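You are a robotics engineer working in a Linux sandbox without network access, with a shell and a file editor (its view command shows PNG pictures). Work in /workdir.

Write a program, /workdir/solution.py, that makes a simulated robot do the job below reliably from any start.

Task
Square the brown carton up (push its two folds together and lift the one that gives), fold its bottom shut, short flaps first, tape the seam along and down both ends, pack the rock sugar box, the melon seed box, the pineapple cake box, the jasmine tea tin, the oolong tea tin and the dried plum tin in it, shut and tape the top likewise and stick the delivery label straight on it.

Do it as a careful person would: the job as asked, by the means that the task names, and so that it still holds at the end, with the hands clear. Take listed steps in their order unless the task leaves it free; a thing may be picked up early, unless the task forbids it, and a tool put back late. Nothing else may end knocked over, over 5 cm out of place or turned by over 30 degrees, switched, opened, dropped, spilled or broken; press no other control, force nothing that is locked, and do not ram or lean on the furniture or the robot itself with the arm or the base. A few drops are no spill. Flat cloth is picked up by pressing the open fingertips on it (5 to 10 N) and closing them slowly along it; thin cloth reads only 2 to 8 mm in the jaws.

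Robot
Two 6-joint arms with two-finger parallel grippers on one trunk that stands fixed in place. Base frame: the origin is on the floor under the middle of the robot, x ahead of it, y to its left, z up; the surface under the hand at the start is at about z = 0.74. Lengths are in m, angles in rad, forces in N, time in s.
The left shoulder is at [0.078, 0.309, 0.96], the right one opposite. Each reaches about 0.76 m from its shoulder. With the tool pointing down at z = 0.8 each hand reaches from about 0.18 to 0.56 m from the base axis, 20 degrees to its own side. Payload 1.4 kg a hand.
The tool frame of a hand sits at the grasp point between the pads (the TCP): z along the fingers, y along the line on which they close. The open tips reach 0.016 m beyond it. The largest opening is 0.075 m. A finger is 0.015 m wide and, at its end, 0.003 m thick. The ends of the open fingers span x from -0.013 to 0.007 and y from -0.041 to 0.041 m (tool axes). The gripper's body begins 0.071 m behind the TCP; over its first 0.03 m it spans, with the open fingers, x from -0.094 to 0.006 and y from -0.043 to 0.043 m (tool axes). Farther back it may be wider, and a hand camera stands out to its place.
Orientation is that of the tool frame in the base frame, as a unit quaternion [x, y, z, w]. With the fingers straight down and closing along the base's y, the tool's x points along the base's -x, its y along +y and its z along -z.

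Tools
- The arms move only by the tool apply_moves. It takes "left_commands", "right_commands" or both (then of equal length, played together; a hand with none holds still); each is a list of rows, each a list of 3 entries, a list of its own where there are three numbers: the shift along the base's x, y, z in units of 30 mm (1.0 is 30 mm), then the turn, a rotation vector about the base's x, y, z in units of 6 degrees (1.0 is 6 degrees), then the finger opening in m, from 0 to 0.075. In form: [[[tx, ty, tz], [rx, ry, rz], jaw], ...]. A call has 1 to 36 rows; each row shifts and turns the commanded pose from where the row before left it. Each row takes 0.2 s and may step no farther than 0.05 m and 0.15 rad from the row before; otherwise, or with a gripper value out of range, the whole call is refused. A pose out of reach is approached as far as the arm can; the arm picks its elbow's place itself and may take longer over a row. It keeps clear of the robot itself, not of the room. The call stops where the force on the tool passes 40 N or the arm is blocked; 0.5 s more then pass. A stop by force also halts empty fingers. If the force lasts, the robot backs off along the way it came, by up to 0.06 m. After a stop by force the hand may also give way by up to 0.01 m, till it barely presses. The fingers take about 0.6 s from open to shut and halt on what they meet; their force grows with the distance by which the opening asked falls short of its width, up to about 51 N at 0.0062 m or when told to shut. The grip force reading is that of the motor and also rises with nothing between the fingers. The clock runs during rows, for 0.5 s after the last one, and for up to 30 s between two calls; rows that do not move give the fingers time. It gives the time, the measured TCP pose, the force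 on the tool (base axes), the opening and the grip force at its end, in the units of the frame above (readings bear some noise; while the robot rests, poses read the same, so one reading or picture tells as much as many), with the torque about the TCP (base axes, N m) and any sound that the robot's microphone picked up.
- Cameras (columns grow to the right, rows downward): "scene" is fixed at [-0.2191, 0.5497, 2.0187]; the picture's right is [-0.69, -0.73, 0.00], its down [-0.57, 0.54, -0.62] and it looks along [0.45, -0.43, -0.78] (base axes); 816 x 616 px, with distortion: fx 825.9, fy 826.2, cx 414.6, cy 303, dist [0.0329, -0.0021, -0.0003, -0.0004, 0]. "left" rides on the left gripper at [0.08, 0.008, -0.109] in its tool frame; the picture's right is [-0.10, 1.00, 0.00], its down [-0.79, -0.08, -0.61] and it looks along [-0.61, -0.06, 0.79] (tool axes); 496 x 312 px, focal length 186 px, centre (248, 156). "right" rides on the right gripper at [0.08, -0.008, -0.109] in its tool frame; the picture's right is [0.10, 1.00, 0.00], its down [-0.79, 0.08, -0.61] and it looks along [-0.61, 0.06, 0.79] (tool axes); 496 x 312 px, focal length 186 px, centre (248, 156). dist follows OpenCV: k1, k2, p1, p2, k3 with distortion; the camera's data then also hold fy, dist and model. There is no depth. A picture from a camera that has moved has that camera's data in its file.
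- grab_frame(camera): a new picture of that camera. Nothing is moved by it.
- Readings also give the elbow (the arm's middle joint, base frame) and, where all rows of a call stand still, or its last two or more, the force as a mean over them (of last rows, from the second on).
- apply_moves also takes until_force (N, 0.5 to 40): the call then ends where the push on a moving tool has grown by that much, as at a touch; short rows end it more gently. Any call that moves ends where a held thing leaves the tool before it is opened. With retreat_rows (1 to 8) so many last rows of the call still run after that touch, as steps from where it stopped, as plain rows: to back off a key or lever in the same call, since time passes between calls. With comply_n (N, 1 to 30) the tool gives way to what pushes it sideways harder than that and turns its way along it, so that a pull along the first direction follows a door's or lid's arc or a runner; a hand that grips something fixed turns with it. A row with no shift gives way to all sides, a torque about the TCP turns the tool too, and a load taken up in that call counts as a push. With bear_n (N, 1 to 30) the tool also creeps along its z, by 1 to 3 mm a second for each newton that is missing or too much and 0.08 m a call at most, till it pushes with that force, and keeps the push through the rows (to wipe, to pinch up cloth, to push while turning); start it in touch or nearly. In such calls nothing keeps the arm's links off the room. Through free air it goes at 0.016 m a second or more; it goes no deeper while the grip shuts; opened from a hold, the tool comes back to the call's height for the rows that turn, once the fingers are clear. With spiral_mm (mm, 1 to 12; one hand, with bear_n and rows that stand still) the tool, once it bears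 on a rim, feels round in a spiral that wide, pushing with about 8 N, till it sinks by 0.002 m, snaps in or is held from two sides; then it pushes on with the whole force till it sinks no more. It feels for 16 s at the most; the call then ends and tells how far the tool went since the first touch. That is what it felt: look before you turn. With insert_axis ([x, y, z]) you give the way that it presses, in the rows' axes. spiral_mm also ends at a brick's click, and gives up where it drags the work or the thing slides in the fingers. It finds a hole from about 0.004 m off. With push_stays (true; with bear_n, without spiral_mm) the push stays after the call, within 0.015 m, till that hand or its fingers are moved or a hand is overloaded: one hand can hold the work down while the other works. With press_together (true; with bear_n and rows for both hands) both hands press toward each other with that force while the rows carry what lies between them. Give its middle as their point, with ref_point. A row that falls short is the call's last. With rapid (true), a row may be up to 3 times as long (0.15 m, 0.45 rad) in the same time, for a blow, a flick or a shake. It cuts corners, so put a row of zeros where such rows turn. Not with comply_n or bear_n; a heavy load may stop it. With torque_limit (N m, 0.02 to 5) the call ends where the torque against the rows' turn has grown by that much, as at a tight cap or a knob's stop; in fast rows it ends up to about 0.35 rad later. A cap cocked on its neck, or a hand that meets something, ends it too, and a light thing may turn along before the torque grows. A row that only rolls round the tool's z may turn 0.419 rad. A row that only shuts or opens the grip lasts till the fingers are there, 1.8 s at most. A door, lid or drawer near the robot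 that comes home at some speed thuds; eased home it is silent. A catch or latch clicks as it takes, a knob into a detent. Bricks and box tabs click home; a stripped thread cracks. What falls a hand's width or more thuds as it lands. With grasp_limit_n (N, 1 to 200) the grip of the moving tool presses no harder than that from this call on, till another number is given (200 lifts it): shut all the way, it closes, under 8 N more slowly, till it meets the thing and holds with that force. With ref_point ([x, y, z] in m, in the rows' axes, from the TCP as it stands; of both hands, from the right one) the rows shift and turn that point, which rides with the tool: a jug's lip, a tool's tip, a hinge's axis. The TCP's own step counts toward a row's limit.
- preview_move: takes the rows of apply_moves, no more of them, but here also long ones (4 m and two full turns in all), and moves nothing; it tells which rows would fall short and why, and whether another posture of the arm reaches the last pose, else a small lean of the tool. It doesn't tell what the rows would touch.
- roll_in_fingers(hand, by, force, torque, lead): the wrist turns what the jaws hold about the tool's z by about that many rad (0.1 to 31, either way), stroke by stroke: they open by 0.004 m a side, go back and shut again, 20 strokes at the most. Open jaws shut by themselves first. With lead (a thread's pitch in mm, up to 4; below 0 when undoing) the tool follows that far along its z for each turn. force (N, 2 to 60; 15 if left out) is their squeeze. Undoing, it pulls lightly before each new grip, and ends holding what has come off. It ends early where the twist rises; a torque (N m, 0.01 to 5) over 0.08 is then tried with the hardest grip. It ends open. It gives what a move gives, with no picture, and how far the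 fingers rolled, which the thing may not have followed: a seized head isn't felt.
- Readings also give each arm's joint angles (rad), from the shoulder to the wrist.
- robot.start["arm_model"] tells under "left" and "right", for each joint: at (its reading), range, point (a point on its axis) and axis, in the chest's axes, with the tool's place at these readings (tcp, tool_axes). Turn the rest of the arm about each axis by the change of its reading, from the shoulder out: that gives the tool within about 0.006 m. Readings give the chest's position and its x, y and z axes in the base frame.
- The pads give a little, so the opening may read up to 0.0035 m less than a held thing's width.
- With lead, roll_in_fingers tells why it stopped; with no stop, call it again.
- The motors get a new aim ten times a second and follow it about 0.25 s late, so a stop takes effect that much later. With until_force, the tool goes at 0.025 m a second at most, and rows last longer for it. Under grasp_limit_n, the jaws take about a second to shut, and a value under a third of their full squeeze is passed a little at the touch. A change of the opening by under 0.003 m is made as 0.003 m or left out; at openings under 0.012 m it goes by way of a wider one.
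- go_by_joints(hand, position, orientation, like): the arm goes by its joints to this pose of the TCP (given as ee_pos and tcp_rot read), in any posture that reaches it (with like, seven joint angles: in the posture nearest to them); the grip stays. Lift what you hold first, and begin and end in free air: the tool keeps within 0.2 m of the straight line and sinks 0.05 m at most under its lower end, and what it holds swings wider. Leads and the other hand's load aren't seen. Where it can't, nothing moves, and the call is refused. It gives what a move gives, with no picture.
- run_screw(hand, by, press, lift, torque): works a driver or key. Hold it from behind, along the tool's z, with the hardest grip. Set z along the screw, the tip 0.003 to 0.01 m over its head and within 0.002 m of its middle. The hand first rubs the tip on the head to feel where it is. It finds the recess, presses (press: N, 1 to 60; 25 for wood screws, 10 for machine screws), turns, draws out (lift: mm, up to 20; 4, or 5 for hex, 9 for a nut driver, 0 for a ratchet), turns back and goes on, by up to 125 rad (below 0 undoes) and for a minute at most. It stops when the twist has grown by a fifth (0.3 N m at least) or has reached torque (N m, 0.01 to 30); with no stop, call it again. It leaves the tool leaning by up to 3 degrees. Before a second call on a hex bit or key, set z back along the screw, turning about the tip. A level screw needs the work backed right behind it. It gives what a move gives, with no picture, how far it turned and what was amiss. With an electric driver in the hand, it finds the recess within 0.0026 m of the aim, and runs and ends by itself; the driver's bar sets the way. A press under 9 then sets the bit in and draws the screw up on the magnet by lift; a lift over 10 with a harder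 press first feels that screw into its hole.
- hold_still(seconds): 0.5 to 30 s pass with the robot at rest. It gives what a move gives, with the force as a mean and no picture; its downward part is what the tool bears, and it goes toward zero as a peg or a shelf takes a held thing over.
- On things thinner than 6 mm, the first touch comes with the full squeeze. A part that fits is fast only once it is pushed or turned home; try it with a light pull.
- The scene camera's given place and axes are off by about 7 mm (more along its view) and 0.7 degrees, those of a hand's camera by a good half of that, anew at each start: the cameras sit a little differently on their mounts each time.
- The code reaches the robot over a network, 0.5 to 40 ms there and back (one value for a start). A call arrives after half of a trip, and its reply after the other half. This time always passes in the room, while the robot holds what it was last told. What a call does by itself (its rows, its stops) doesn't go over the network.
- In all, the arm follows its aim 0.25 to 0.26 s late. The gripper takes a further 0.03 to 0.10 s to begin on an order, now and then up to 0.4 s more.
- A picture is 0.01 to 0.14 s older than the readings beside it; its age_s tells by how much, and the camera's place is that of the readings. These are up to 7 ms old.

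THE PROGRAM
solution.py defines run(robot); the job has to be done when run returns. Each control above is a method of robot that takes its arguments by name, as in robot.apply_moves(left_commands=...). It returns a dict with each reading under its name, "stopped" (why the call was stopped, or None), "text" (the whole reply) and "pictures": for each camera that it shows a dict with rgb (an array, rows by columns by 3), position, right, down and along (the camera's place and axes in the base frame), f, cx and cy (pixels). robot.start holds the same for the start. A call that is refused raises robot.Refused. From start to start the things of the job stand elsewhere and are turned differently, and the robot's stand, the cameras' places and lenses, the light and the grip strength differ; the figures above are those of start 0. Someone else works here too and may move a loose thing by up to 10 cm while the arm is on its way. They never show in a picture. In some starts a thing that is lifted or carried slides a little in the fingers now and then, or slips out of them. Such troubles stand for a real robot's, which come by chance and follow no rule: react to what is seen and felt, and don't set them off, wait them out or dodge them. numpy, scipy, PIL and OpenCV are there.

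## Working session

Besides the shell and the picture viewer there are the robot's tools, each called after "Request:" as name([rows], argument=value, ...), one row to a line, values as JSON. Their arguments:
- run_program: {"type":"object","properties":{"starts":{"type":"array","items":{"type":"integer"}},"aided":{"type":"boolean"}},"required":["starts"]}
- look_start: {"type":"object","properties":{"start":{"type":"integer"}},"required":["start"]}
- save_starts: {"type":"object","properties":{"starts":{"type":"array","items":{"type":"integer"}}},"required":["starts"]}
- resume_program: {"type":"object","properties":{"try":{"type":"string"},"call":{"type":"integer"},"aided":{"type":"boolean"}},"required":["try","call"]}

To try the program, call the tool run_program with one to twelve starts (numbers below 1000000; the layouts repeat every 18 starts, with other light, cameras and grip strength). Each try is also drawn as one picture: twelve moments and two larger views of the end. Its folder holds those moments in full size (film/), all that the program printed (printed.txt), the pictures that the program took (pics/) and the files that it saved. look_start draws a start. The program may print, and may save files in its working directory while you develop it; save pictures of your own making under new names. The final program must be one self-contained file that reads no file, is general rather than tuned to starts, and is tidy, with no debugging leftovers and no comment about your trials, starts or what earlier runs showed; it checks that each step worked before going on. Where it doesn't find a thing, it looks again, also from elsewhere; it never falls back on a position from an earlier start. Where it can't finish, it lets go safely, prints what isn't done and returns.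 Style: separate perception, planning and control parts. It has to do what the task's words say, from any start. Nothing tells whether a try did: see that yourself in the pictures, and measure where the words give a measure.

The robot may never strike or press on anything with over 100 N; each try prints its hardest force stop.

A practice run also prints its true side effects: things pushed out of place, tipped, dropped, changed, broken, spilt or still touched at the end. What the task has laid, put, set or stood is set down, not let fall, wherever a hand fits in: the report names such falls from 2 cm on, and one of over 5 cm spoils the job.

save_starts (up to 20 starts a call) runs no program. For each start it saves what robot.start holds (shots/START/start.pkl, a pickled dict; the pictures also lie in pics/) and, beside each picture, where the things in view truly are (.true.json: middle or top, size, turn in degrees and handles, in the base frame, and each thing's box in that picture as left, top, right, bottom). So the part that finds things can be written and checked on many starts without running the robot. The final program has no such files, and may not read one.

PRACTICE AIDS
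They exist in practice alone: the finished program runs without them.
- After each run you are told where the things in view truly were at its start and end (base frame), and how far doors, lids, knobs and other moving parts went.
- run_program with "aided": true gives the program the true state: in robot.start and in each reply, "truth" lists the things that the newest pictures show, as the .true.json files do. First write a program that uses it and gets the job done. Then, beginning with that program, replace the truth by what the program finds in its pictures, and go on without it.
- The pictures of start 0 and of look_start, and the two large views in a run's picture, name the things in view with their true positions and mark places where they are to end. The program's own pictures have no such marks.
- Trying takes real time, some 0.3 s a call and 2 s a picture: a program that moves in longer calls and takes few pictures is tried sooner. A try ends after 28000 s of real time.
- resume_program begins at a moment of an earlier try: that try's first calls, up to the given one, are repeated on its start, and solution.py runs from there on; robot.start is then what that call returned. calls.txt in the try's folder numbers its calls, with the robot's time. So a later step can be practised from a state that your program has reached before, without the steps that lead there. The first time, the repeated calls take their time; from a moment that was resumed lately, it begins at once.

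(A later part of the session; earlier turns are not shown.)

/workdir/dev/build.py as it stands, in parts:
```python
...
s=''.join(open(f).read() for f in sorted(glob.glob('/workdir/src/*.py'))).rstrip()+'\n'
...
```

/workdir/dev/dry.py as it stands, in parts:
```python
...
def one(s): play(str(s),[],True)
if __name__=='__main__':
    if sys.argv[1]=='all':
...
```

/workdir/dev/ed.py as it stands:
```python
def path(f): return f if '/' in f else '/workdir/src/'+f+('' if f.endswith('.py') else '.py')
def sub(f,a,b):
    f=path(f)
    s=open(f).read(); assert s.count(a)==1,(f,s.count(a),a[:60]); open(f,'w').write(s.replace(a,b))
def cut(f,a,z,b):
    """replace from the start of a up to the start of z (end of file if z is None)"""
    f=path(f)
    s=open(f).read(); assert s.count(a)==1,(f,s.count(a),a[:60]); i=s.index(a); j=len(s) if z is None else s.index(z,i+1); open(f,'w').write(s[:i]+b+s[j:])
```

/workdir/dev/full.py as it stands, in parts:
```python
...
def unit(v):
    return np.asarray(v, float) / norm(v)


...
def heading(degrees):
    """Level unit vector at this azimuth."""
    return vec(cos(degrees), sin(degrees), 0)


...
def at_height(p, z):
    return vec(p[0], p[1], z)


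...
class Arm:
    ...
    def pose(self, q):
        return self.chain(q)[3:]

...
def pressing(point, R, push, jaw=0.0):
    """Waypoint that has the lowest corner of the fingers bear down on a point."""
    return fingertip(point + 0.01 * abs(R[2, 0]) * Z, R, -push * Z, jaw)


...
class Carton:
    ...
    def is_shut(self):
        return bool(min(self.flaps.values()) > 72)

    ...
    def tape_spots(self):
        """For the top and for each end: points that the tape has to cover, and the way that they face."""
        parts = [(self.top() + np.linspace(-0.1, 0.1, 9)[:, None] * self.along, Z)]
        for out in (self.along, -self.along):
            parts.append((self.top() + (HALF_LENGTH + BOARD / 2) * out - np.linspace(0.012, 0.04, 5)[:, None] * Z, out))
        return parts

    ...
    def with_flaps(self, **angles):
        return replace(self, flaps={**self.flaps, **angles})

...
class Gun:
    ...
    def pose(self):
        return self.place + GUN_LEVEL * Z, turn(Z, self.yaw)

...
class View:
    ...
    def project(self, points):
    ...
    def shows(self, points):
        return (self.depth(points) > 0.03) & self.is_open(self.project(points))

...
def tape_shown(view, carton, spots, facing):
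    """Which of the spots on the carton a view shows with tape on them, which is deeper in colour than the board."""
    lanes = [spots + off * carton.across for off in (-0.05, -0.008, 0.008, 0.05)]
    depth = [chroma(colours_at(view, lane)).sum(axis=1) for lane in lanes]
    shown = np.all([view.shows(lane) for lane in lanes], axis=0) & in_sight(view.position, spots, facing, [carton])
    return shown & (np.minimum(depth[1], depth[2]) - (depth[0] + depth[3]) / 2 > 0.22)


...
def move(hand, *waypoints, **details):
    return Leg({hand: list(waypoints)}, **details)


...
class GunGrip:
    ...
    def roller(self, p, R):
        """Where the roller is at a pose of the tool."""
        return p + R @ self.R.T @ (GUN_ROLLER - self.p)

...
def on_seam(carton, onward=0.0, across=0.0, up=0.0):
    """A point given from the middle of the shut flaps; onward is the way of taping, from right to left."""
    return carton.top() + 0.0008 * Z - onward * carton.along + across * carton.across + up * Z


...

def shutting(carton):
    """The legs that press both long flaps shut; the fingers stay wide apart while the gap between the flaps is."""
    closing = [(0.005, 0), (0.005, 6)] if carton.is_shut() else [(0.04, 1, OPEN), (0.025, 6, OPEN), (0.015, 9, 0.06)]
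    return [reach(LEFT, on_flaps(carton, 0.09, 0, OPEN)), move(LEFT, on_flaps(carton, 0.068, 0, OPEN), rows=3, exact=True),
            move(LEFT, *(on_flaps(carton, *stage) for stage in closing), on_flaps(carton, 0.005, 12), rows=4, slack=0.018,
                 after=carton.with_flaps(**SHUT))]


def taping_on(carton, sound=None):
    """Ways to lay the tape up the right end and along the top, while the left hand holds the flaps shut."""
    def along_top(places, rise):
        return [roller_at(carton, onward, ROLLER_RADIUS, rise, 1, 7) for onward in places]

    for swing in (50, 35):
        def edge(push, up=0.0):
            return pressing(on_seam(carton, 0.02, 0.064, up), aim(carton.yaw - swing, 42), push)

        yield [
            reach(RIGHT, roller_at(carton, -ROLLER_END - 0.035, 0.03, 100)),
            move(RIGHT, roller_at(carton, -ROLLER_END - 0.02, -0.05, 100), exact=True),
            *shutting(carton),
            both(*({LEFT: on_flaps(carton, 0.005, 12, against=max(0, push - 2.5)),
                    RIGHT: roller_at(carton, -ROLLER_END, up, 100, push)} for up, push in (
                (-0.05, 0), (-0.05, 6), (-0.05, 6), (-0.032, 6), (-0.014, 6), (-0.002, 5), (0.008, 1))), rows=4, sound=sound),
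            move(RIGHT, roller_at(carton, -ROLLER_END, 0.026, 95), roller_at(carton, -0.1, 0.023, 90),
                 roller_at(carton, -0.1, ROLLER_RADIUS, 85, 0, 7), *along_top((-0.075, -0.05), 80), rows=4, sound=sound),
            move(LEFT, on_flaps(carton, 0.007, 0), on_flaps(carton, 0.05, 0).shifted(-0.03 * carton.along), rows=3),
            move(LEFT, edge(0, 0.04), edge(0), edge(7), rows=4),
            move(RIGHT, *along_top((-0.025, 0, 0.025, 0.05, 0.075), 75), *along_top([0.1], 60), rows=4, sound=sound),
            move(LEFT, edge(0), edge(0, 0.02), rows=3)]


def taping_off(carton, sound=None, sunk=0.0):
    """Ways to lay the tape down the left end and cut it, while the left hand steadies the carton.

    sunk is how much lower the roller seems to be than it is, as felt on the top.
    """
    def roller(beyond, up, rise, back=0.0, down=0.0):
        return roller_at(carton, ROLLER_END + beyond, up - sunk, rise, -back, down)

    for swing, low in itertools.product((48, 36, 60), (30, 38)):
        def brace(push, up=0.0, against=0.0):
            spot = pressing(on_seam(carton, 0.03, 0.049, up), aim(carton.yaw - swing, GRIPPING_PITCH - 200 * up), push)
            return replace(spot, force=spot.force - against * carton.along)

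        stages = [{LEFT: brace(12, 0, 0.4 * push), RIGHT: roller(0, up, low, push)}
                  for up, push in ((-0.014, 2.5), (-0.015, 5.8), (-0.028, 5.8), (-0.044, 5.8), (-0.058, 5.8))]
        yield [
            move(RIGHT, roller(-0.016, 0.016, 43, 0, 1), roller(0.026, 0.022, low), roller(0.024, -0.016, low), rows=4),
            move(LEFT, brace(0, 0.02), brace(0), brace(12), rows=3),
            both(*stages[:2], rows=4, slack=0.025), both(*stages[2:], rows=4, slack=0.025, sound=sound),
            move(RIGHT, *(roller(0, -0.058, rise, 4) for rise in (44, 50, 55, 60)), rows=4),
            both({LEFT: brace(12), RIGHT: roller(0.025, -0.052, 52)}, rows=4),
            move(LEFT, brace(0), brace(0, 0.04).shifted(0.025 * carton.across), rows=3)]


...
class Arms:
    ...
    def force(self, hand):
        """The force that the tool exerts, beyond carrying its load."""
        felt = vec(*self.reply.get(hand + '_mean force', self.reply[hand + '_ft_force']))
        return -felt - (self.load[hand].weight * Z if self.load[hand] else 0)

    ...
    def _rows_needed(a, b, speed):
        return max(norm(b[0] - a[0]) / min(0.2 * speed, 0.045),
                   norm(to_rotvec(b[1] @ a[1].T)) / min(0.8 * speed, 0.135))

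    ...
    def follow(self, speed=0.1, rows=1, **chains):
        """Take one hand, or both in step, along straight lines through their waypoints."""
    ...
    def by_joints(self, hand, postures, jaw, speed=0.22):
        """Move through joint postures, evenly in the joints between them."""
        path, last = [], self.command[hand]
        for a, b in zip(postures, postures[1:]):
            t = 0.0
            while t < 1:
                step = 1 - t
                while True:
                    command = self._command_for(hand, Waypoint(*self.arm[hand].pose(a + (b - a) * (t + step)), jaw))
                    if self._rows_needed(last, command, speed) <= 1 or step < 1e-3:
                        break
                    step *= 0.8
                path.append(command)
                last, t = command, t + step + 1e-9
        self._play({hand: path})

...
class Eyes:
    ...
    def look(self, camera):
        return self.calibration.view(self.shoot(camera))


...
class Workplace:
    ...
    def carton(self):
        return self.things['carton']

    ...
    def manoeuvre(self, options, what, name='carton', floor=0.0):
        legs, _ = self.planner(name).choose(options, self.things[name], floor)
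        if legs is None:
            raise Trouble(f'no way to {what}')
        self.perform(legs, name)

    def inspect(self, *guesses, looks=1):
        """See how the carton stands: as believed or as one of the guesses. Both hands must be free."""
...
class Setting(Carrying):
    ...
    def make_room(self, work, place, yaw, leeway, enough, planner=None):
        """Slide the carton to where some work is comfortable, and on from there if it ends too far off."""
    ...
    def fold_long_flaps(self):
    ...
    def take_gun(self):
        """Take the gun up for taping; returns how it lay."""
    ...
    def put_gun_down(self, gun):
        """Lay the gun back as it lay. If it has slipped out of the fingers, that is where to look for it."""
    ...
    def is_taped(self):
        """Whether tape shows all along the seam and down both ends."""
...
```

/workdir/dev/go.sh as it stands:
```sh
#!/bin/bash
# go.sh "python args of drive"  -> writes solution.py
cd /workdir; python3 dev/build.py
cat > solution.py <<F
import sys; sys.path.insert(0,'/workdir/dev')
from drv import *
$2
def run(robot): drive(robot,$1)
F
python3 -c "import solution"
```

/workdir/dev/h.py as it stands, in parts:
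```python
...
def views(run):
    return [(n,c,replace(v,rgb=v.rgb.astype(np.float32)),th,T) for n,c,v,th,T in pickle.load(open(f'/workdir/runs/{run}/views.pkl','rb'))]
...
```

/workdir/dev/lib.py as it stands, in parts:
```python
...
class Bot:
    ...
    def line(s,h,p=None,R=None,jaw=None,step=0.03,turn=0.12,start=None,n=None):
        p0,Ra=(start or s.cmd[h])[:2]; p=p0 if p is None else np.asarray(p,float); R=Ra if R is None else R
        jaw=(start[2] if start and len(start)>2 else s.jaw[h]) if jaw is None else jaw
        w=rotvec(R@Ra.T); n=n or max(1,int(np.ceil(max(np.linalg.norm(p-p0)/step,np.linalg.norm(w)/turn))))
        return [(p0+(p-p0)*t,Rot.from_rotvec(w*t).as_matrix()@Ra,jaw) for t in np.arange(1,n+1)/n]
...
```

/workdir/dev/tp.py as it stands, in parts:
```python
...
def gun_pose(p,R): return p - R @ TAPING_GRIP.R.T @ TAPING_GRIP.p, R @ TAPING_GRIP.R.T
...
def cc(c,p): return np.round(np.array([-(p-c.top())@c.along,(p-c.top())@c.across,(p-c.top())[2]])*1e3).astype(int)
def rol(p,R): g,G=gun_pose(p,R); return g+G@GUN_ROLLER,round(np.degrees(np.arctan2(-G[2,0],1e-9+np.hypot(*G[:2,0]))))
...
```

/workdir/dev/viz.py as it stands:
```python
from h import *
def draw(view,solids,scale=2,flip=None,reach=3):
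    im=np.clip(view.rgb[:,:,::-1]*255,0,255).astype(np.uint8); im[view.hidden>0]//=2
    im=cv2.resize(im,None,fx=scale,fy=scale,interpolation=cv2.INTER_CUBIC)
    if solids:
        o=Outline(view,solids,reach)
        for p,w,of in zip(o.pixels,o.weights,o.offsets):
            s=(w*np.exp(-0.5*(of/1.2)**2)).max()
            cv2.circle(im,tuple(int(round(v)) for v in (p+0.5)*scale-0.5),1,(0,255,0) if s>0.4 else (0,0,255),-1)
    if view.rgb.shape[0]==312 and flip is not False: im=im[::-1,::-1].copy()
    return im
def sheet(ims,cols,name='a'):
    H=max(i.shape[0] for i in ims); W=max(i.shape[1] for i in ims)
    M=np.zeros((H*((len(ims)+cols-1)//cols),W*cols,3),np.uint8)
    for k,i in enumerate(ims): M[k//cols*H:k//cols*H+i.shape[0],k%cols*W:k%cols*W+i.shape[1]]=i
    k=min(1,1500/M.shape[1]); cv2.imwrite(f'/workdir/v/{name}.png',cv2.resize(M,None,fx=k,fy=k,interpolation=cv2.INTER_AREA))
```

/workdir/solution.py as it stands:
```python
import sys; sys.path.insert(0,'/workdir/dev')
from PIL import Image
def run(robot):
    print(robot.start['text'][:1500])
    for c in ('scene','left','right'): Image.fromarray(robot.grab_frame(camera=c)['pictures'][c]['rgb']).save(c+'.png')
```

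```bash
cd /workdir && cat dev/sv.py; python3 - <<'EOF'
import sys; sys.path.insert(0,'dev')
from h import *
print([(n,c) for n,c,*_ in views('114_start55')])
EOF
grep -n "def tape_shown" -A22 src/*.py; grep -n "def tape_spots" -A14 src/c_things.py
```

```text
"""sheet of a run's views: sv.py RUN cols [indices]"""
from viz import *
V=views(sys.argv[1]); idx=[int(i) for i in sys.argv[3:]] or range(len(V))
ims=[]
for i in idx:
    n,c,v,th,T=V[i]; im=np.clip(v.rgb[:,:,::-1]*255,0,255).astype(np.uint8)
    im=im[::-1,::-1].copy() if c!='scene' else cv2.resize(im[100:500,90:726],(496,312),interpolation=cv2.INTER_AREA)
    cv2.putText(im,f'{i} {n} {c}',(3,14),0,0.45,(0,255,255)); ims.append(im)
sheet(ims,int(sys.argv[2])); print(len(V))
[(479, 'left'), (482, 'left'), (487, 'scene'), (489, 'right'), (490, 'scene'), (492, 'scene'), (493, 'scene'), (495, 'right'), (497, 'scene'), (499, 'left'), (502, 'left'), (504, 'scene'), (513, 'right'), (514, 'scene'), (517, 'right'), (518, 'scene'), (556, 'right'), (557, 'scene'), (559, 'scene'), (560, 'scene'), (562, 'right'), (564, 'scene'), (566, 'left'), (569, 'left')]
src/d_wfind.py:156:def tape_shown(view, carton, spots, facing):
src/d_wfind.py-157-    """Which of the spots on the carton a view shows with tape on them, which is deeper in colour than the board."""
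src/d_wfind.py-158-    lanes = [spots + off * carton.across for off in (-0.05, -0.008, 0.008, 0.05)]
src/d_wfind.py-159-    depth = [chroma(colours_at(view, lane)).sum(axis=1) for lane in lanes]
src/d_wfind.py-160-    shown = np.all([view.shows(lane) for lane in lanes], axis=0) & in_sight(view.position, spots, facing, [carton])
src/d_wfind.py-161-    return shown & (np.minimum(depth[1], depth[2]) - (depth[0] + depth[3]) / 2 > 0.22)
src/d_wfind.py-162-
src/d_wfind.py-163-
src/d_wfind.py-164-def confirmed(things, views):
src/d_wfind.py-165-    """Those of the named things whose outlines the views bear out."""
src/d_wfind.py-166-    def is_seen(name):
src/d_wfind.py-167-        solids = things[name].solids() + hiding(thing for other, thing in things.items() if other != name)
src/d_wfind.py-168-        outlines = [Outline(view, solids, 3) for view in views]
src/d_wfind.py-169-        return sum(o.share() * len(o.pixels) for o in outlines) > SURE * sum(len(o.pixels) for o in outlines)
src/d_wfind.py-170-
src/d_wfind.py-171-    return {name: thing for name, thing in things.items() if is_seen(name)}
src/d_wfind.py-172-
src/d_wfind.py-173-
src/d_wfind.py-174-def find_on_table(views, known):
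src/d_wfind.py-175-    """Add to the known things, by name, those that the views show."""
src/d_wfind.py-176-    wanted = [('carton', FlatCarton(NONE, 0), (0.2, -0.55), (0.7, 0.15), np.arange(-150, -29, 6), 0.02),
src/d_wfind.py-177-              ('gun', Gun(NONE, 0), (0.25, -0.85), (0.75, -0.25), np.arange(-180, 180, 12), 0.016),
src/d_wfind.py-178-              ('feeder', Feeder(NONE, 0), (0.4, -0.45), (0.9, 0.3), np.arange(-60, 61, 12), 0.014)]
144:    def tape_spots(self):
145-        """For the top and for each end: points that the tape has to cover, and the way that they face."""
146-        parts = [(self.top() + np.linspace(-0.1, 0.1, 9)[:, None] * self.along, Z)]
147-        for out in (self.along, -self.along):
148-            parts.append((self.top() + (HALF_LENGTH + BOARD / 2) * out - np.linspace(0.012, 0.04, 5)[:, None] * Z, out))
149-        return parts
150-
151-    def wall(self, side):
152-        """The middle of a wall, the way along it and the way inward."""
153-        length, width, end = self.axes().T
154-        slant = cos(self.shear) * length + sin(self.shear) * width
155-        offset, way = {NEAR: (-HALF_WIDTH * slant, length), FAR: (HALF_WIDTH * slant, -length),
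156-                       LEFT: (-HALF_LENGTH * length, -slant), RIGHT: (HALF_LENGTH * length, slant)}[side]
157-        return self.middle() + offset, way, np.cross(end, way)
158-
```

```bash
cd /workdir/dev && python3 sv.py 114_start55 3 16 19 20 21 22 23
```

```text
24
```

View /workdir/v/a.png

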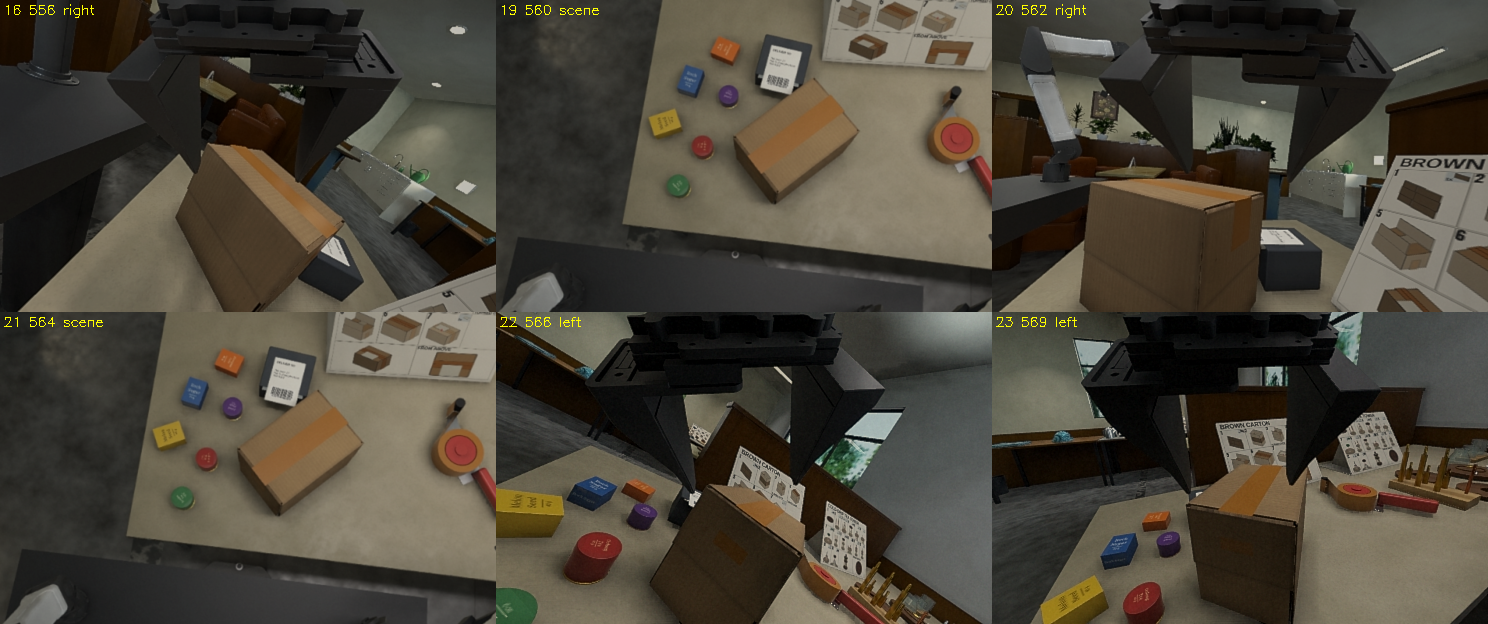

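```bash
cd /workdir/dev && cat > ze.py <<'EOF'
"""zoom on the end walls: ze.py RUN [RUN..]: rectified best view of each end and the top"""
from viz import *
def rect(v,c,k):
    out=(c.along,-c.along)[k]; side=np.cross(Z,out)
    u,z=np.meshgrid(np.arange(-0.08,0.08,0.0008),np.arange(0.006,-0.1,-0.0008))
    P=c.top()+(HALF_LENGTH+BOARD/2)*out+u.reshape(-1,1)*side+z.reshape(-1,1)*Z
    px=v.project(P).astype(np.float32).reshape(*u.shape,2)
    im=cv2.remap(v.rgb,px[...,0],px[...,1],cv2.INTER_CUBIC); im=im/max(1e-3,np.percentile(im,85))*0.7
    im=np.clip(im[:,:,::-1]*255,0,255).astype(np.uint8).copy()
    for d in range(0,100,10): cv2.line(im,(0,int((6+d)/0.8)),(5,int((6+d)/0.8)),(0,255,255))
    return im
if __name__=='__main__':
    ims=[]
    for run in sys.argv[1:]:
        for n,cam,v,th,T in views(run):
            c=th.get('carton')
            if not isinstance(c,Carton) or c.lying or not c.is_shut(): continue
            for k,(spots,out) in enumerate(c.tape_spots()[1:]):
                if unit(v.position-spots[2])@out>0.4 and v.shows(spots).all():
                    im=rect(v,c,k); cv2.putText(im,f"{run[-2:]} {n} {'RL'[k]} {tape_shown(v,c,spots,out).astype(int)}",(8,128),0,0.4,(0,255,255)); ims.append(im)
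    sheet(ims,7); print(len(ims))
EOF
python3 ze.py 114_start55
```

```text
7
```

View /workdir/v/a.png

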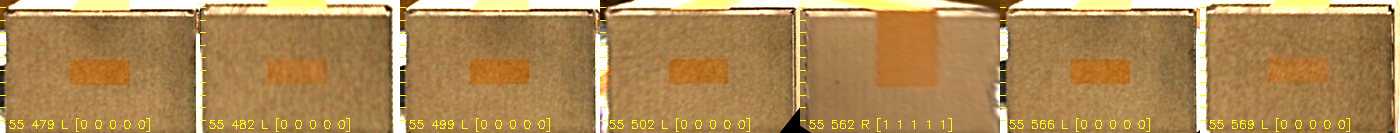

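```bash
cd /workdir/dev && cat tp.py | cut -c1-260 | head -70; for s in 54 56 57 58 59 60 61 62 63 64 65; do echo "== $s"; grep -E -A1 "^   9 .* r e" ../runs/114_start$s/log.txt | grep -v "^--" | sed -E 's/t90.* ([lr] e\[)/\1/; s/ +/ /g' | tr '\n' '|' | cut -c1-420; echo; done
```

```text
"""taping experiments"""
from drv import *
import viz
def gun_pose(p,R): return p - R @ TAPING_GRIP.R.T @ TAPING_GRIP.p, R @ TAPING_GRIP.R.T
def prep(w,a):
    w.fold_long_flaps()
    planner = w.planner('carton', 'gun'); planner.loads = {LEFT: None, RIGHT: TAPING_GRIP.load()}
    w.make_room(lambda c: [(taping_on(c), c),(taping_off(c), c.with_flaps(**SHUT))], TAPING_PLACE, -46, 18, 0.45, planner)
def cc(c,p): return np.round(np.array([-(p-c.top())@c.along,(p-c.top())@c.across,(p-c.top())[2]])*1e3).astype(int)
def rol(p,R): g,G=gun_pose(p,R); return g+G@GUN_ROLLER,round(np.degrees(np.arctan2(-G[2,0],1e-9+np.hypot(*G[:2,0]))))
def trace(w,pics=()):
    a=w.arms; follow=a.follow; n=[0]; w.shots=[]
    def f(speed=0.1,rows=1,**chains):
        for ws in zip(*chains.values()):
            k=len(a.sounds); follow(speed,rows,**{h:[x] for h,x in zip(chains,ws)}); c=w.carton; s=''
            for h,x in zip(chains,ws):
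                if h==RIGHT: (p,r),(p0,r0)=rol(*a.pose(h)),rol(x.p,x.R); s+=f' R{cc(c,p0)}{r0} e{cc(c,p)-cc(c,p0)}{r-r0}'
                else: s+=f' L{cc(c,x.p+x.R@TIP)} e{cc(c,a.tip(h))-cc(c,x.p+x.R@TIP)}'
                F=a.force(h); s+=f' F{np.round([-F@c.along,F@c.across,F[2]]).astype(int)}'
            print(n[0],' '.join(s.split()),''.join(x.split('heard')[1][:12] for x in a.sounds[k:]))
            if n[0] in pics: w.shots.append(w.eyes.look(SCENE)); print('   ',tstate(w),gun_err(w))
            n[0]+=1
    a.follow=f
def gun_err(w):
    t=w.arms.robot.T['red tape gun']; g,G=gun_pose(*w.arms.pose(RIGHT)); return 'gun e',np.round((t['centre']-g)@G*1e3).astype(int).tolist(),t['tilt']
def sheet(w,size=0.22):
    ims=[]
    for v in w.shots:
        c=v.project(w.carton.top()[None])[0].astype(int); im=(np.clip(v.rgb,0,1)*255).astype(np.uint8); im=np.pad(im,((200,200),(200,200),(0,0)))
        ims.append(cv2.resize(im[c[1]+200-125:c[1]+200+125,c[0]+200-125:c[0]+200+125],(500,500)))
    if not ims: return
    while len(ims)%3: ims.append(0*ims[0])
    cv2.imwrite('sheet.png',np.vstack([np.hstack(ims[i:i+3]) for i in range(0,len(ims),3)])[:,:,::-1])
    del w.shots
def tape_once(pics):
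    def exp(w,a):
        w.gun=w.take_gun(); w.eyes.look(SCENE); print(gun_err(w)); trace(w,pics)
        try: w.lay_tape()
        finally: sheet(w); del a.follow
        w.put_gun_down(w.gun); print(w.inspect().is_shut(),w.is_taped())
    return exp
def creep(w,a):
    w.gun=w.take_gun(); w.eyes.look(SCENE); print('lifted',gun_err(w),a.width(RIGHT),a.reply['right_gripper_force'])
    a.wait(4); w.eyes.look(SCENE); print('waited',gun_err(w),a.width(RIGHT))
    h=a.here(RIGHT)
    for sp in (0.1,0.22,0.22):
        a.go(RIGHT,h.shifted(0.06*Z),h,h.shifted(0.06*Z),h,speed=sp); w.eyes.look(SCENE); print('shaken',sp,gun_err(w),a.width(RIGHT))
def first_legs(n,pics):
    def exp(w,a):
        legs,_=w.planner().choose(taping_on(w.carton), w.carton); trace(w,pics)
        try: w.perform(legs[:n])
        finally: sheet(w); del a.follow
    return exp
def rel(w):
    w.eyes.look(SCENE); t=w.arms.robot.T['red tape gun']; g,G=gun_pose(*w.arms.pose(RIGHT))
    return ' '.join(map(str,np.round((t['centre']-g)@G*1e3).astype(int)))+f" t{t['tilt']-np.degrees(np.arccos(G[2,2])):.0f} w{w.arms.width(RIGHT)*1e3:.1f}"
def lowcarry(w,a):
    for k in range(5):
        n0=a.robot.n
        try:
            gun=w.take_gun(); s=f'{k} F{a.reply["right_gripper_force"]:.0f} lifted '+rel(w); h=a.here(RIGHT).shifted(-0.02*Z)
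            for j in range(3):
                try: a.go(RIGHT,h.shifted(vec(-0.06,0.03,0)),h,h.shifted(vec(-0.06,0.03,0.06)),h,h.shifted(vec(-0.06,0.03,0)),h,speed=0.15); s+=' | '+rel(w)
                except Slipped as e: s+=f' | {e}'; break
            print(s); w.put_gun_down(gun)
        except Trouble as e: print(k,'T',e); w.things.setdefault('gun',w.gun_home); w.back_off(RIGHT)
        w.park(RIGHT)
def sq_trace(w,a):
    w.make_room(lambda c: [(squaring(c), c)], MIDDLE - 0.02 * Y, -96, 20, 0.4)
    legs,r=w.planner().choose(squaring(w.carton),w.carton); w.perform(legs[:3]); leg=legs[3]; c=w.carton
== 54
 9 [374 -89 743] y-94 t1 sh94 B 0 -0 0 0 T 0 -0 0 0 l e[-1 0 0] F[ 0 1 -1] r e[-6 -7 0] F[ 0 3 -13]| 11 [372 -99 742] y-94 t0 sh135 B 0 -0 0 0 T 0 -0 0 0 r e[-6 -9 3] F[ 1 2 -10]| 9 [ 318 -152 866] y-86 r e[3 0 0] F[1 0 1]| saw [ 314 -154 866] y-86 sh88 -2 87 -0 -1 | true [ 318 -152 866] y-86 t90 sh88 B 0 85 -0 0 T 0 -0 -0 2| 9 [ 367 -191 866] y-45 r e[ 1 -2 -3] F[ 0 1 -7]| 3 [ 367 -191 866] y-45 r e[ 5 -6 4] F[ 4 -4

== 56
 9 [ 415 -127 743] y-100 t1 sh97 B -0 -1 0 0 T -0 0 0 0 l e[-4 2 0] F[ 0 0 -3] r e[-5 -4 -3] F[ 1 1 -12]| 11 [ 412 -137 742] y-99 t0 sh135 B -0 -1 1 0 T -0 0 0 0 r e[-6 -9 2] F[ 3 3 -11]| 9 [ 322 -141 866] y-90 r e[-1 -1 -3] F[0 0 1]| saw [ 319 -140 866] y-90 sh87 -1 83 -0 -2 | true [ 321 -141 866] y-91 t90 sh87 B -0 83 -0 -1 T -0 0 -0 0| 9 [ 385 -190 866] y-45 r e[-2 -1 -2] F[ 0 0 -7]| 3 [ 402 -194 866] y-42 r e[ 6 

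== 57
 9 [ 382 -200 743] y-94 t1 sh94 B 0 0 0 0 T 0 0 0 0 l e[-1 1 0] F[ 1 -1 -6] r e[-4 -5 -1] F[ 1 3 -12]| 11 [ 378 -212 742] y-93 t0 sh135 B 0 0 1 0 T 0 0 0 0 r e[-7 -9 2] F[ 3 3 -13]| 9 [ 287 -212 866] y-91 r e[ 3 -2 2] F[ 1 -1 1]| saw [ 283 -211 866] y-90 sh87 1 83 -2 -0 | true [ 285 -213 866] y-91 t90 sh87 B 0 81 -1 0 T 0 0 -2 2| 9 [ 377 -182 866] y-47 r e[ 0 -1 -2] F[-1 1 -6]| 3 [ 379 -185 866] y-46 r e[ 4 -4 9] F[ 

== 58
 9 [ 373 -114 743] y-96 t1 sh94 B 0 -0 0 0 T 0 -0 0 0 l e[-4 2 -1] F[ 0 0 -2] r e[-6 -5 -2] F[ 1 3 -12]| 11 [ 368 -126 742] y-96 t0 sh135 B 0 -0 0 0 T 0 -0 0 0 r e[-7 -9 2] F[ 2 3 -12]| 9 [ 325 -138 866] y-86 r e[ 0 -2 -1] F[0 0 0]| saw [ 323 -139 866] y-86 sh88 0 75 1 -3 | true [ 324 -138 866] y-86 t90 sh87 B 0 84 0 -1 T 0 -0 -1 2| 9 [ 382 -192 866] y-44 r e[ 0 -1 1] F[ 0 0 -6]| 3 [ 391 -197 866] y-42 r e[ 2 -3 4] F

== 59
 9 [ 375 -138 744] y-88 t1 sh96 B 0 -0 1 0 T 0 -0 0 0 l e[-3 0 1] F[ 0 0 -4] r e[-5 -4 0] F[ 0 2 -12]| 11 [ 375 -151 742] y-88 t0 sh135 B 0 -0 1 0 T 0 -0 0 0 r e[ -8 -10 3] F[ 1 3 -12]| 9 [ 322 -140 866] y-86 r e[ 0 1 -2] F[1 0 0]| saw [ 322 -141 866] y-87 sh88 -0 78 -0 -1 | true [ 322 -140 866] y-86 t90 sh87 B 0 86 -1 0 T 0 0 -0 2| 9 [ 382 -188 866] y-45 r e[-3 0 4] F[ 0 1 -7]| 3 [ 389 -192 866] y-42 r e[ 0 -2 7] F[

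== 60
 9 [ 433 -129 743] y-95 t1 sh94 B 0 -0 0 0 T 0 -1 0 0 l e[-3 -1 0] F[ 0 0 -3] r e[-8 -7 0] F[ 0 2 -12]| 11 [ 431 -139 742] y-94 t0 sh135 B 0 -0 0 0 T 0 -1 0 0 r e[-9 -9 2] F[ 1 3 -11]| 9 [ 334 -136 866] y-95 r e[ 1 0 -2] F[0 0 0]| saw [ 330 -137 866] y-96 sh88 1 87 1 -1 | true [ 333 -136 866] y-96 t90 sh88 B 0 88 0 0 T 0 -0 -1 2| 9 [ 382 -187 866] y-45 r e[-3 3 0] F[ 0 0 -7]| 3 [ 390 -197 866] y-44 r e[ 5 -9 3] F[ 2 

== 61
 9 [ 398 -125 742] y-100 t0 sh96 B 0 -1 0 0 T 0 -0 0 -0 l e[-4 -2 -1] F[ 1 -1 -3] r e[-6 -6 -1] F[ 0 2 -13]| 11 [ 398 -125 742] y-100 t0 sh135 B 0 -1 0 0 T 0 -0 0 -0 r e[-8 -9 2] F[ 1 3 -10]| 9 [ 311 -142 866] y-89 r e[-1 0 -1] F[0 0 1]| saw [ 309 -138 866] y-90 sh87 1 84 -1 -0 | true [ 310 -145 866] y-90 t90 sh87 B 0 85 -1 0 T 0 -0 -0 1| 9 [ 366 -193 866] y-46 r e[1 1 3] F[ 0 1 -8]| 3 [ 366 -193 866] y-46 r e[1 0 6]

== 62
 9 [ 414 -124 743] y-97 t1 sh96 B 0 -0 0 0 T 0 -1 0 0 l e[-2 -1 1] F[ 0 0 -3] r e[-5 -5 -2] F[ 1 3 -12]| 11 [ 409 -139 742] y-96 t0 sh135 B 0 -0 0 0 T 0 -1 0 0 r e[ -8 -11 2] F[ 3 3 -12]| 9 [ 316 -143 866] y-89 r e[-1 -2 0] F[0 0 0]| saw [ 314 -141 866] y-89 sh88 1 84 -1 -1 | true [ 316 -143 866] y-89 t90 sh87 B 0 86 -1 0 T 0 -0 -1 2| 9 [ 381 -189 866] y-45 r e[-2 0 1] F[ 0 0 -5]| 3 [ 384 -191 866] y-44 r e[ 1 -3 5] 

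== 63
 9 [ 443 -200 745] y-93 t3 sh95 B 0 0 2 8 T 0 -0 0 0 l e[-4 3 0] F[ 0 -1 -3] r e[-13 -4 -5] F[ 1 2 -14]| 11 [ 443 -212 742] y-92 t0 sh135 B -1 0 1 4 T 0 -0 0 0 r e[ -8 -10 -1] F[ 3 3 -12]| 9 [ 320 -114 866] y-88 r e[-1 -2 -4] F[ 0 -1 0]| saw [ 317 -110 866] y-89 sh87 -7 84 -1 -0 | true [ 318 -114 866] y-88 t90 sh87 B -1 87 -1 1 T -0 -0 -0 2| 9 [ 386 -190 866] y-45 r e[-5 0 -2] F[-1 1 -6]| 3 [ 388 -192 866] y-45 r e[-

== 64
 9 [344 -91 743] y-76 t1 sh96 B 0 0 0 0 T 0 -0 0 0 l e[-4 1 -1] F[ 1 -3 -6] r e[-4 -4 -2] F[ 0 2 -11]| 11 [ 342 -102 742] y-75 t0 sh97 B 0 0 0 0 T 0 -0 0 0 r e[-5 -9 2] F[ 1 3 -12]| 9 [ 298 -197 866] y-82 r e[ 0 1 -2] F[1 0 0]| saw [ 295 -194 866] y-83 sh87 -0 81 -2 0 | true [ 297 -197 866] y-82 t90 sh87 B 0 82 -1 0 T 0 -0 -0 0| 9 [ 365 -187 866] y-46 r e[-10 5 -13] F[ 0 -1 -2]| 3 [ 377 -192 866] y-44 r e[ 4 -8 1] F[

== 65
 9 [ 371 -100 744] y-93 t1 sh98 B 0 -0 0 0 T 0 -0 0 0 l e[-5 -1 -2] F[ 2 -1 -3] r e[-4 -2 -1] F[ 0 1 -12]| 11 [ 370 -109 742] y-93 t0 sh135 B 0 -0 0 0 T 0 -0 0 0 r e[-6 -8 3] F[ 1 3 -11]| 9 [ 313 -106 866] y-88 r e[ 2 -1 -5] F[ 1 -1 0]| saw [ 311 -104 866] y-88 sh88 1 86 1 -2 | true [ 313 -107 866] y-88 t90 sh87 B 0 87 0 0 T 0 -0 -0 0| 9 [ 366 -219 866] y-47 r e[ 2 0 -3] F[ 0 -1 -6]| 3 [ 367 -219 866] y-47 r e[ 5 -3 
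```

```bash
cd /workdir && python3 - <<'EOF'
import sys; sys.path.insert(0,'dev')
from ed import *
# left hand's hovering belongs to the second manoeuvre, so that it is rated with it
sub('f3_tape','''    for swing in (50, 35):
        def edge(push, up=0.0):
            return pressing(on_seam(carton, 0.02, 0.064, up), aim(carton.yaw - swing, 42), push)

        yield [''','''    for swing in (48, 36):
        def edge(push, up=0.0):
            return beside_seam(carton, swing, push, up)

        yield [''')
sub('f3_tape',"            move(LEFT, edge(0), edge(0, 0.02), rows=3)]","            move(LEFT, edge(0), edge(0, 0.015), rows=3)]")
sub('f3_tape',"def shutting(carton):",'''def beside_seam(carton, swing, push, up=0.0):
    """Waypoint that has the left fingertip on the far flap, out of the gun's way."""
    return pressing(on_seam(carton, 0.02, 0.064, up), aim(carton.yaw - swing, 42), push)


def shutting(carton):''')
sub('f3_tape',"        yield [\n            move(RIGHT, roller(-0.016,","        yield [\n            move(LEFT, beside_seam(carton, min(swing, 48), 0, 0.02), rows=2),\n            move(RIGHT, roller(-0.016,")
sub('g_control',"                    if self._rows_needed(last, command, speed) <= 1 or step < 1e-3:","                    if max(self._rows_needed(last, command, speed), np.abs(b - a).max() * step / 0.17) <= 1 or step < 1e-3:")
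EOF
cat >> dev/tp.py <<'EOF'
def true_carton(w):
    t=w.arms.robot.T['brown carton']; c=w.carton; m=np.array(t['centre']); al=heading(t['yaw']); ac=heading(t['yaw']+90)
    far=(m-c.place)@c.across>0
    return replace(c,place=at_height(m-(HALF_WIDTH if far else -HALF_WIDTH)*ac,TABLE),yaw=t['yaw'])
def trace2(w):
    a=w.arms; follow=a.follow; n=[0]
    def f(speed=0.1,rows=1,**chains):
        for ws in zip(*chains.values()):
            k=len(a.sounds); follow(speed,rows,**{h:[x] for h,x in zip(chains,ws)}); c=w.carton; s=''
            F={h:a.force(h) for h in SIDE}; w.eyes.look(SCENE); tc=true_carton(w)
            for h,x in zip(chains,ws):
                if h==RIGHT:
                    (p,r),(p0,r0)=rol(*a.pose(h)),rol(x.p,x.R); g,G=gun_pose(*a.pose(h)); pt=a.robot.T['red tape gun']['centre']+G@GUN_ROLLER
                    s+=f' R{cc(c,p0)}{r0} e{cc(c,p)-cc(c,p0)}{r-r0} true{cc(tc,pt)}'
                else: s+=f' Le{cc(c,a.tip(h))-cc(c,x.p+x.R@TIP)}'
                s+=f' F{np.round([-F[h]@c.along,F[h]@c.across,F[h][2]]).astype(int)}'
            print(n[0],' '.join(s.split()).replace('[ ','['),'C',cc(c,tc.top())[:2],round(tc.yaw-c.yaw),''.join(x.split('heard')[1][1:10] for x in a.sounds[k:])); n[0]+=1
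    a.follow=f
def upto_off(w,a):
    w.fold_long_flaps()
    w.make_room(lambda c: [(taping_on(c), c), (taping_off(c), c.with_flaps(**SHUT))], TAPING_PLACE, -46, 18, 0.45, w.taping_planner)
    w.gun=w.take_gun(); w.manoeuvre(taping_on(w.carton,'rip'),'tape')
def finish(w,a,gen=None):
    sunk = (on_seam(w.carton, up=ROLLER_RADIUS) - TAPING_GRIP.roller(*a.pose(RIGHT)))[2]; print('sunk',round(sunk*1e3)); a.sounds=[]
    trace2(w)
    try: w.manoeuvre((gen or taping_off)(w.carton,None,sunk),'off',floor=-0.5)
    finally: del a.follow
    w.put_gun_down(w.gun); print(w.inspect().is_shut(),w.is_taped())
EOF
dev/go.sh "[upto_off,finish],'114_start{s}/3',verbose=0" "from tp import *"; grep -h "^3 fold" runs/114_start{55,56,64}/log.txt | cut -c1-40
```

```text
3 fold_short_flaps call 208 cpu 6 [ 317 
3 fold_short_flaps call 233 cpu 2 [ 322 
3 fold_short_flaps call 392 cpu 2 [ 300 
```

Request:
resume_program(try="114_start55", call=208, aided=true)

```text
start 55: the program ran to its end; ended at 805 s after 157 calls; force stops 0; side effects: none; picture: runs/116_start55/film.png
truly, at the start (base frame, m): brown carton middle [0.411, -0.16, 0.742], turned -114.0 degrees; rock sugar box middle [0.599, 0.136, 0.758], turned -101.0 degrees; brown carton inside top [0.371, -0.141, 0.818], turned -114.0 degrees; melon seed box middle [0.479, 0.181, 0.759], turned 26.0 degrees; pineapple cake box middle [0.694, 0.06, 0.755], turned 163.0 degrees; jasmine tea tin middle [0.327, 0.125, 0.76], turned 53.0 degrees; oolong tea tin middle [0.43, 0.081, 0.76], turned -174.0 degrees; dried plum tin middle [0.57, 0.036, 0.757], turned 80.0 degrees; delivery label middle [0.633, -0.088, 0.815], turned -98.0 degrees; brown carton front bottom flap middle [0.33, -0.124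, 0.742], turned to 0.0 degrees (shut 90.0, open 0.0); brown carton left bottom flap middle [0.348, -0.093, 0.748], turned to 0.0 degrees (shut 90.0, open 0.0); brown carton left wall middle [0.426, -0.127, 0.748], turned to 2.0 degrees (shut 90.0, open 0.0); brown carton back bottom flap middle [0.269, -0.261, 0.751], turned to 0.0 degrees (shut 90.0, open 0.0); brown carton back wall middle [0.351, -0.297, 0.751], turned to 178.0 degrees (shut 90.0, open 0.0); brown carton front top flap middle [0.493, -0.196, 0.742], turned to 0.0 degrees (shut 90.0, open 0.0); brown carton left top flap middle [0.503, -0.162, 0.748], turned to 0.0 degrees (shut 90.0, open 0.0)
truly, at the end (base frame, m): brown carton middle [0.392, -0.193, 0.866], turned -45.0 degrees; rock sugar box middle [0.599, 0.136, 0.758], turned -101.0 degrees; brown carton inside top [0.446, -0.138, 0.911], turned -45.0 degrees; melon seed box middle [0.479, 0.181, 0.759], turned 26.0 degrees; pineapple cake box middle [0.694, 0.06, 0.755], turned 163.0 degrees; jasmine tea tin middle [0.327, 0.125, 0.76], turned 53.0 degrees; oolong tea tin middle [0.43, 0.081, 0.76], turned -174.0 degrees; dried plum tin middle [0.57, 0.036, 0.757], turned 80.0 degrees; delivery label middle [0.633, -0.088, 0.815], turned -98.0 degrees; brown carton front bottom flap middle [0.419, -0.166, 0.917], turned to 90.2 degrees (shut 90.0, open 0.0)
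truly, parts that move: brown carton front bottom flap turns from 90 (shut) to 0 (open) degrees: 0 at the start, -2.8 to 90.3 on the way, 90.2 at the end; brown carton left bottom flap turns from 90 (shut) to 0 (open) degrees: 0 at the start, 0 to 155.8 on the way, 93.6 at the end; brown carton left wall turns from 90 (shut) to 0 (open) degrees: 2 at the start, 2 to 135 on the way, 89.4 at the end; brown carton back bottom flap turns from 90 (shut) to 0 (open) degrees: 0 at the start, -2.4 to 90.3 on the way, 90.3 at the end; brown carton back wall turns from 90 (shut) to 0 (open) degrees: 178 at the start, 45 to 178 on the way, 90.6 at the end; brown carton front top flap turns from 90 (shut) to 0 (open) degrees: 0 at the start, -1.6 to 5.7 on the way, 0.6 at the end; brown carton left top flap turns from 90 (shut) to 0 (open) degrees: 0 at the start, 0 to 0 on the way, 0 at the end; brown carton back top flap turns from 90 (shut) to 0 (open) degrees: 0 at the start, 0 to 3 on the way, 0.8 at the end
upto_off  call 302 cpu 6 [ 382 -189  866] y-46 t90 sh89 B 94 90 90 90 T 0 -0 0 2
sunk 37
0 Le[1 -2 0] F[-2 1 1] C [-3  0] 0 
1 R[108 0 -20]43 e[5 1 -6]1 true[129 2 -27] F[-1 0 0] C [-11   4] 1 
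2 R[150 0 -14]38 e[-1 1 -4]0 true[164 1 -19] F[2 1 0] C [-11   4] 1 
3 R[148 0 -52]38 e[1 1 1]0 true[164 1 -52] F[1 0 -1] C [-11   4] 1 
4 Le[0 -1 2] F[3 -1 0] C [-11   4] 1 
5 Le[1 0 3] F[-1 -1 0] C [-11   4] 1 
6 Le[4 2 -6] F[-1 0 -11] C [-11   4] 1 
7 Le[5 1 -6] F[2 0 -12] R[124 0 -50]38 e[-12 -5 1]-2 true[129 -6 -50] F[-2 0 0] C [-11   4] 1 
8 Le[6 0 -6] F[1 0 -12] R[124 0 -51]38 e[-14 -6 3]-3 true[127 -7 -49] F[-6 -1 0] C [-11   4] 1  rip
9 Le[6 0 -6] F[1 0 -11] R[124 0 -64]38 e[-14 -6 5]-2 true[128 -6 -59] F[-4 0 -1] C [-11   4] 1 
10 Le[6 0 -6] F[1 -1 -11] R[124 0 -80]38 e[-13 -6 5]-2 true[128 -6 -76] F[-4 0 -2] C [-11   4] 1 
11 Le[6 0 -6] F[1 0 -11] R[124 0 -94]38 e[-13 -5 4]-2 true[128 -6 -91] F[-4 0 -1] C [-11   4] 1 
12 R[124 0 -94]44 e[-13 -4 3]-3 true[128 -4 -93] F[-4 -1 1] C [-11   4] 1 
13 R[124 0 -94]50 e[-10 2 7]-3 true[131 1 -88] F[-4 1 -1] C [-11   4] 1 
14 R[124 0 -94]55 e[-3 9 11]-2 true[138 9 -83] F[-6 0 -2] C [-11   4] 1 
15 R[124 0 -94]60 e[2 15 18]-1 true[144 16 -76] F[-6 1 -5] C [-11   4] 1 
16 Le[4 1 -7] F[-2 0 -11] R[149 0 -88]52 e[0 1 -4]0 true[164 1 -93] F[2 0 -1] C [-11   4] 1 
17 Le[3 0 -1] F[-1 -1 0] C [-11   4] 1 
18 Le[0 -1 -8] F[0 0 1] C [-11   4] 1 
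True False
finish  call 365 cpu 3 [ 392 -193  866] y-45 t90 sh89 B 94 90 90 90 T 0 -0 1 1
DONE recovered at []
```

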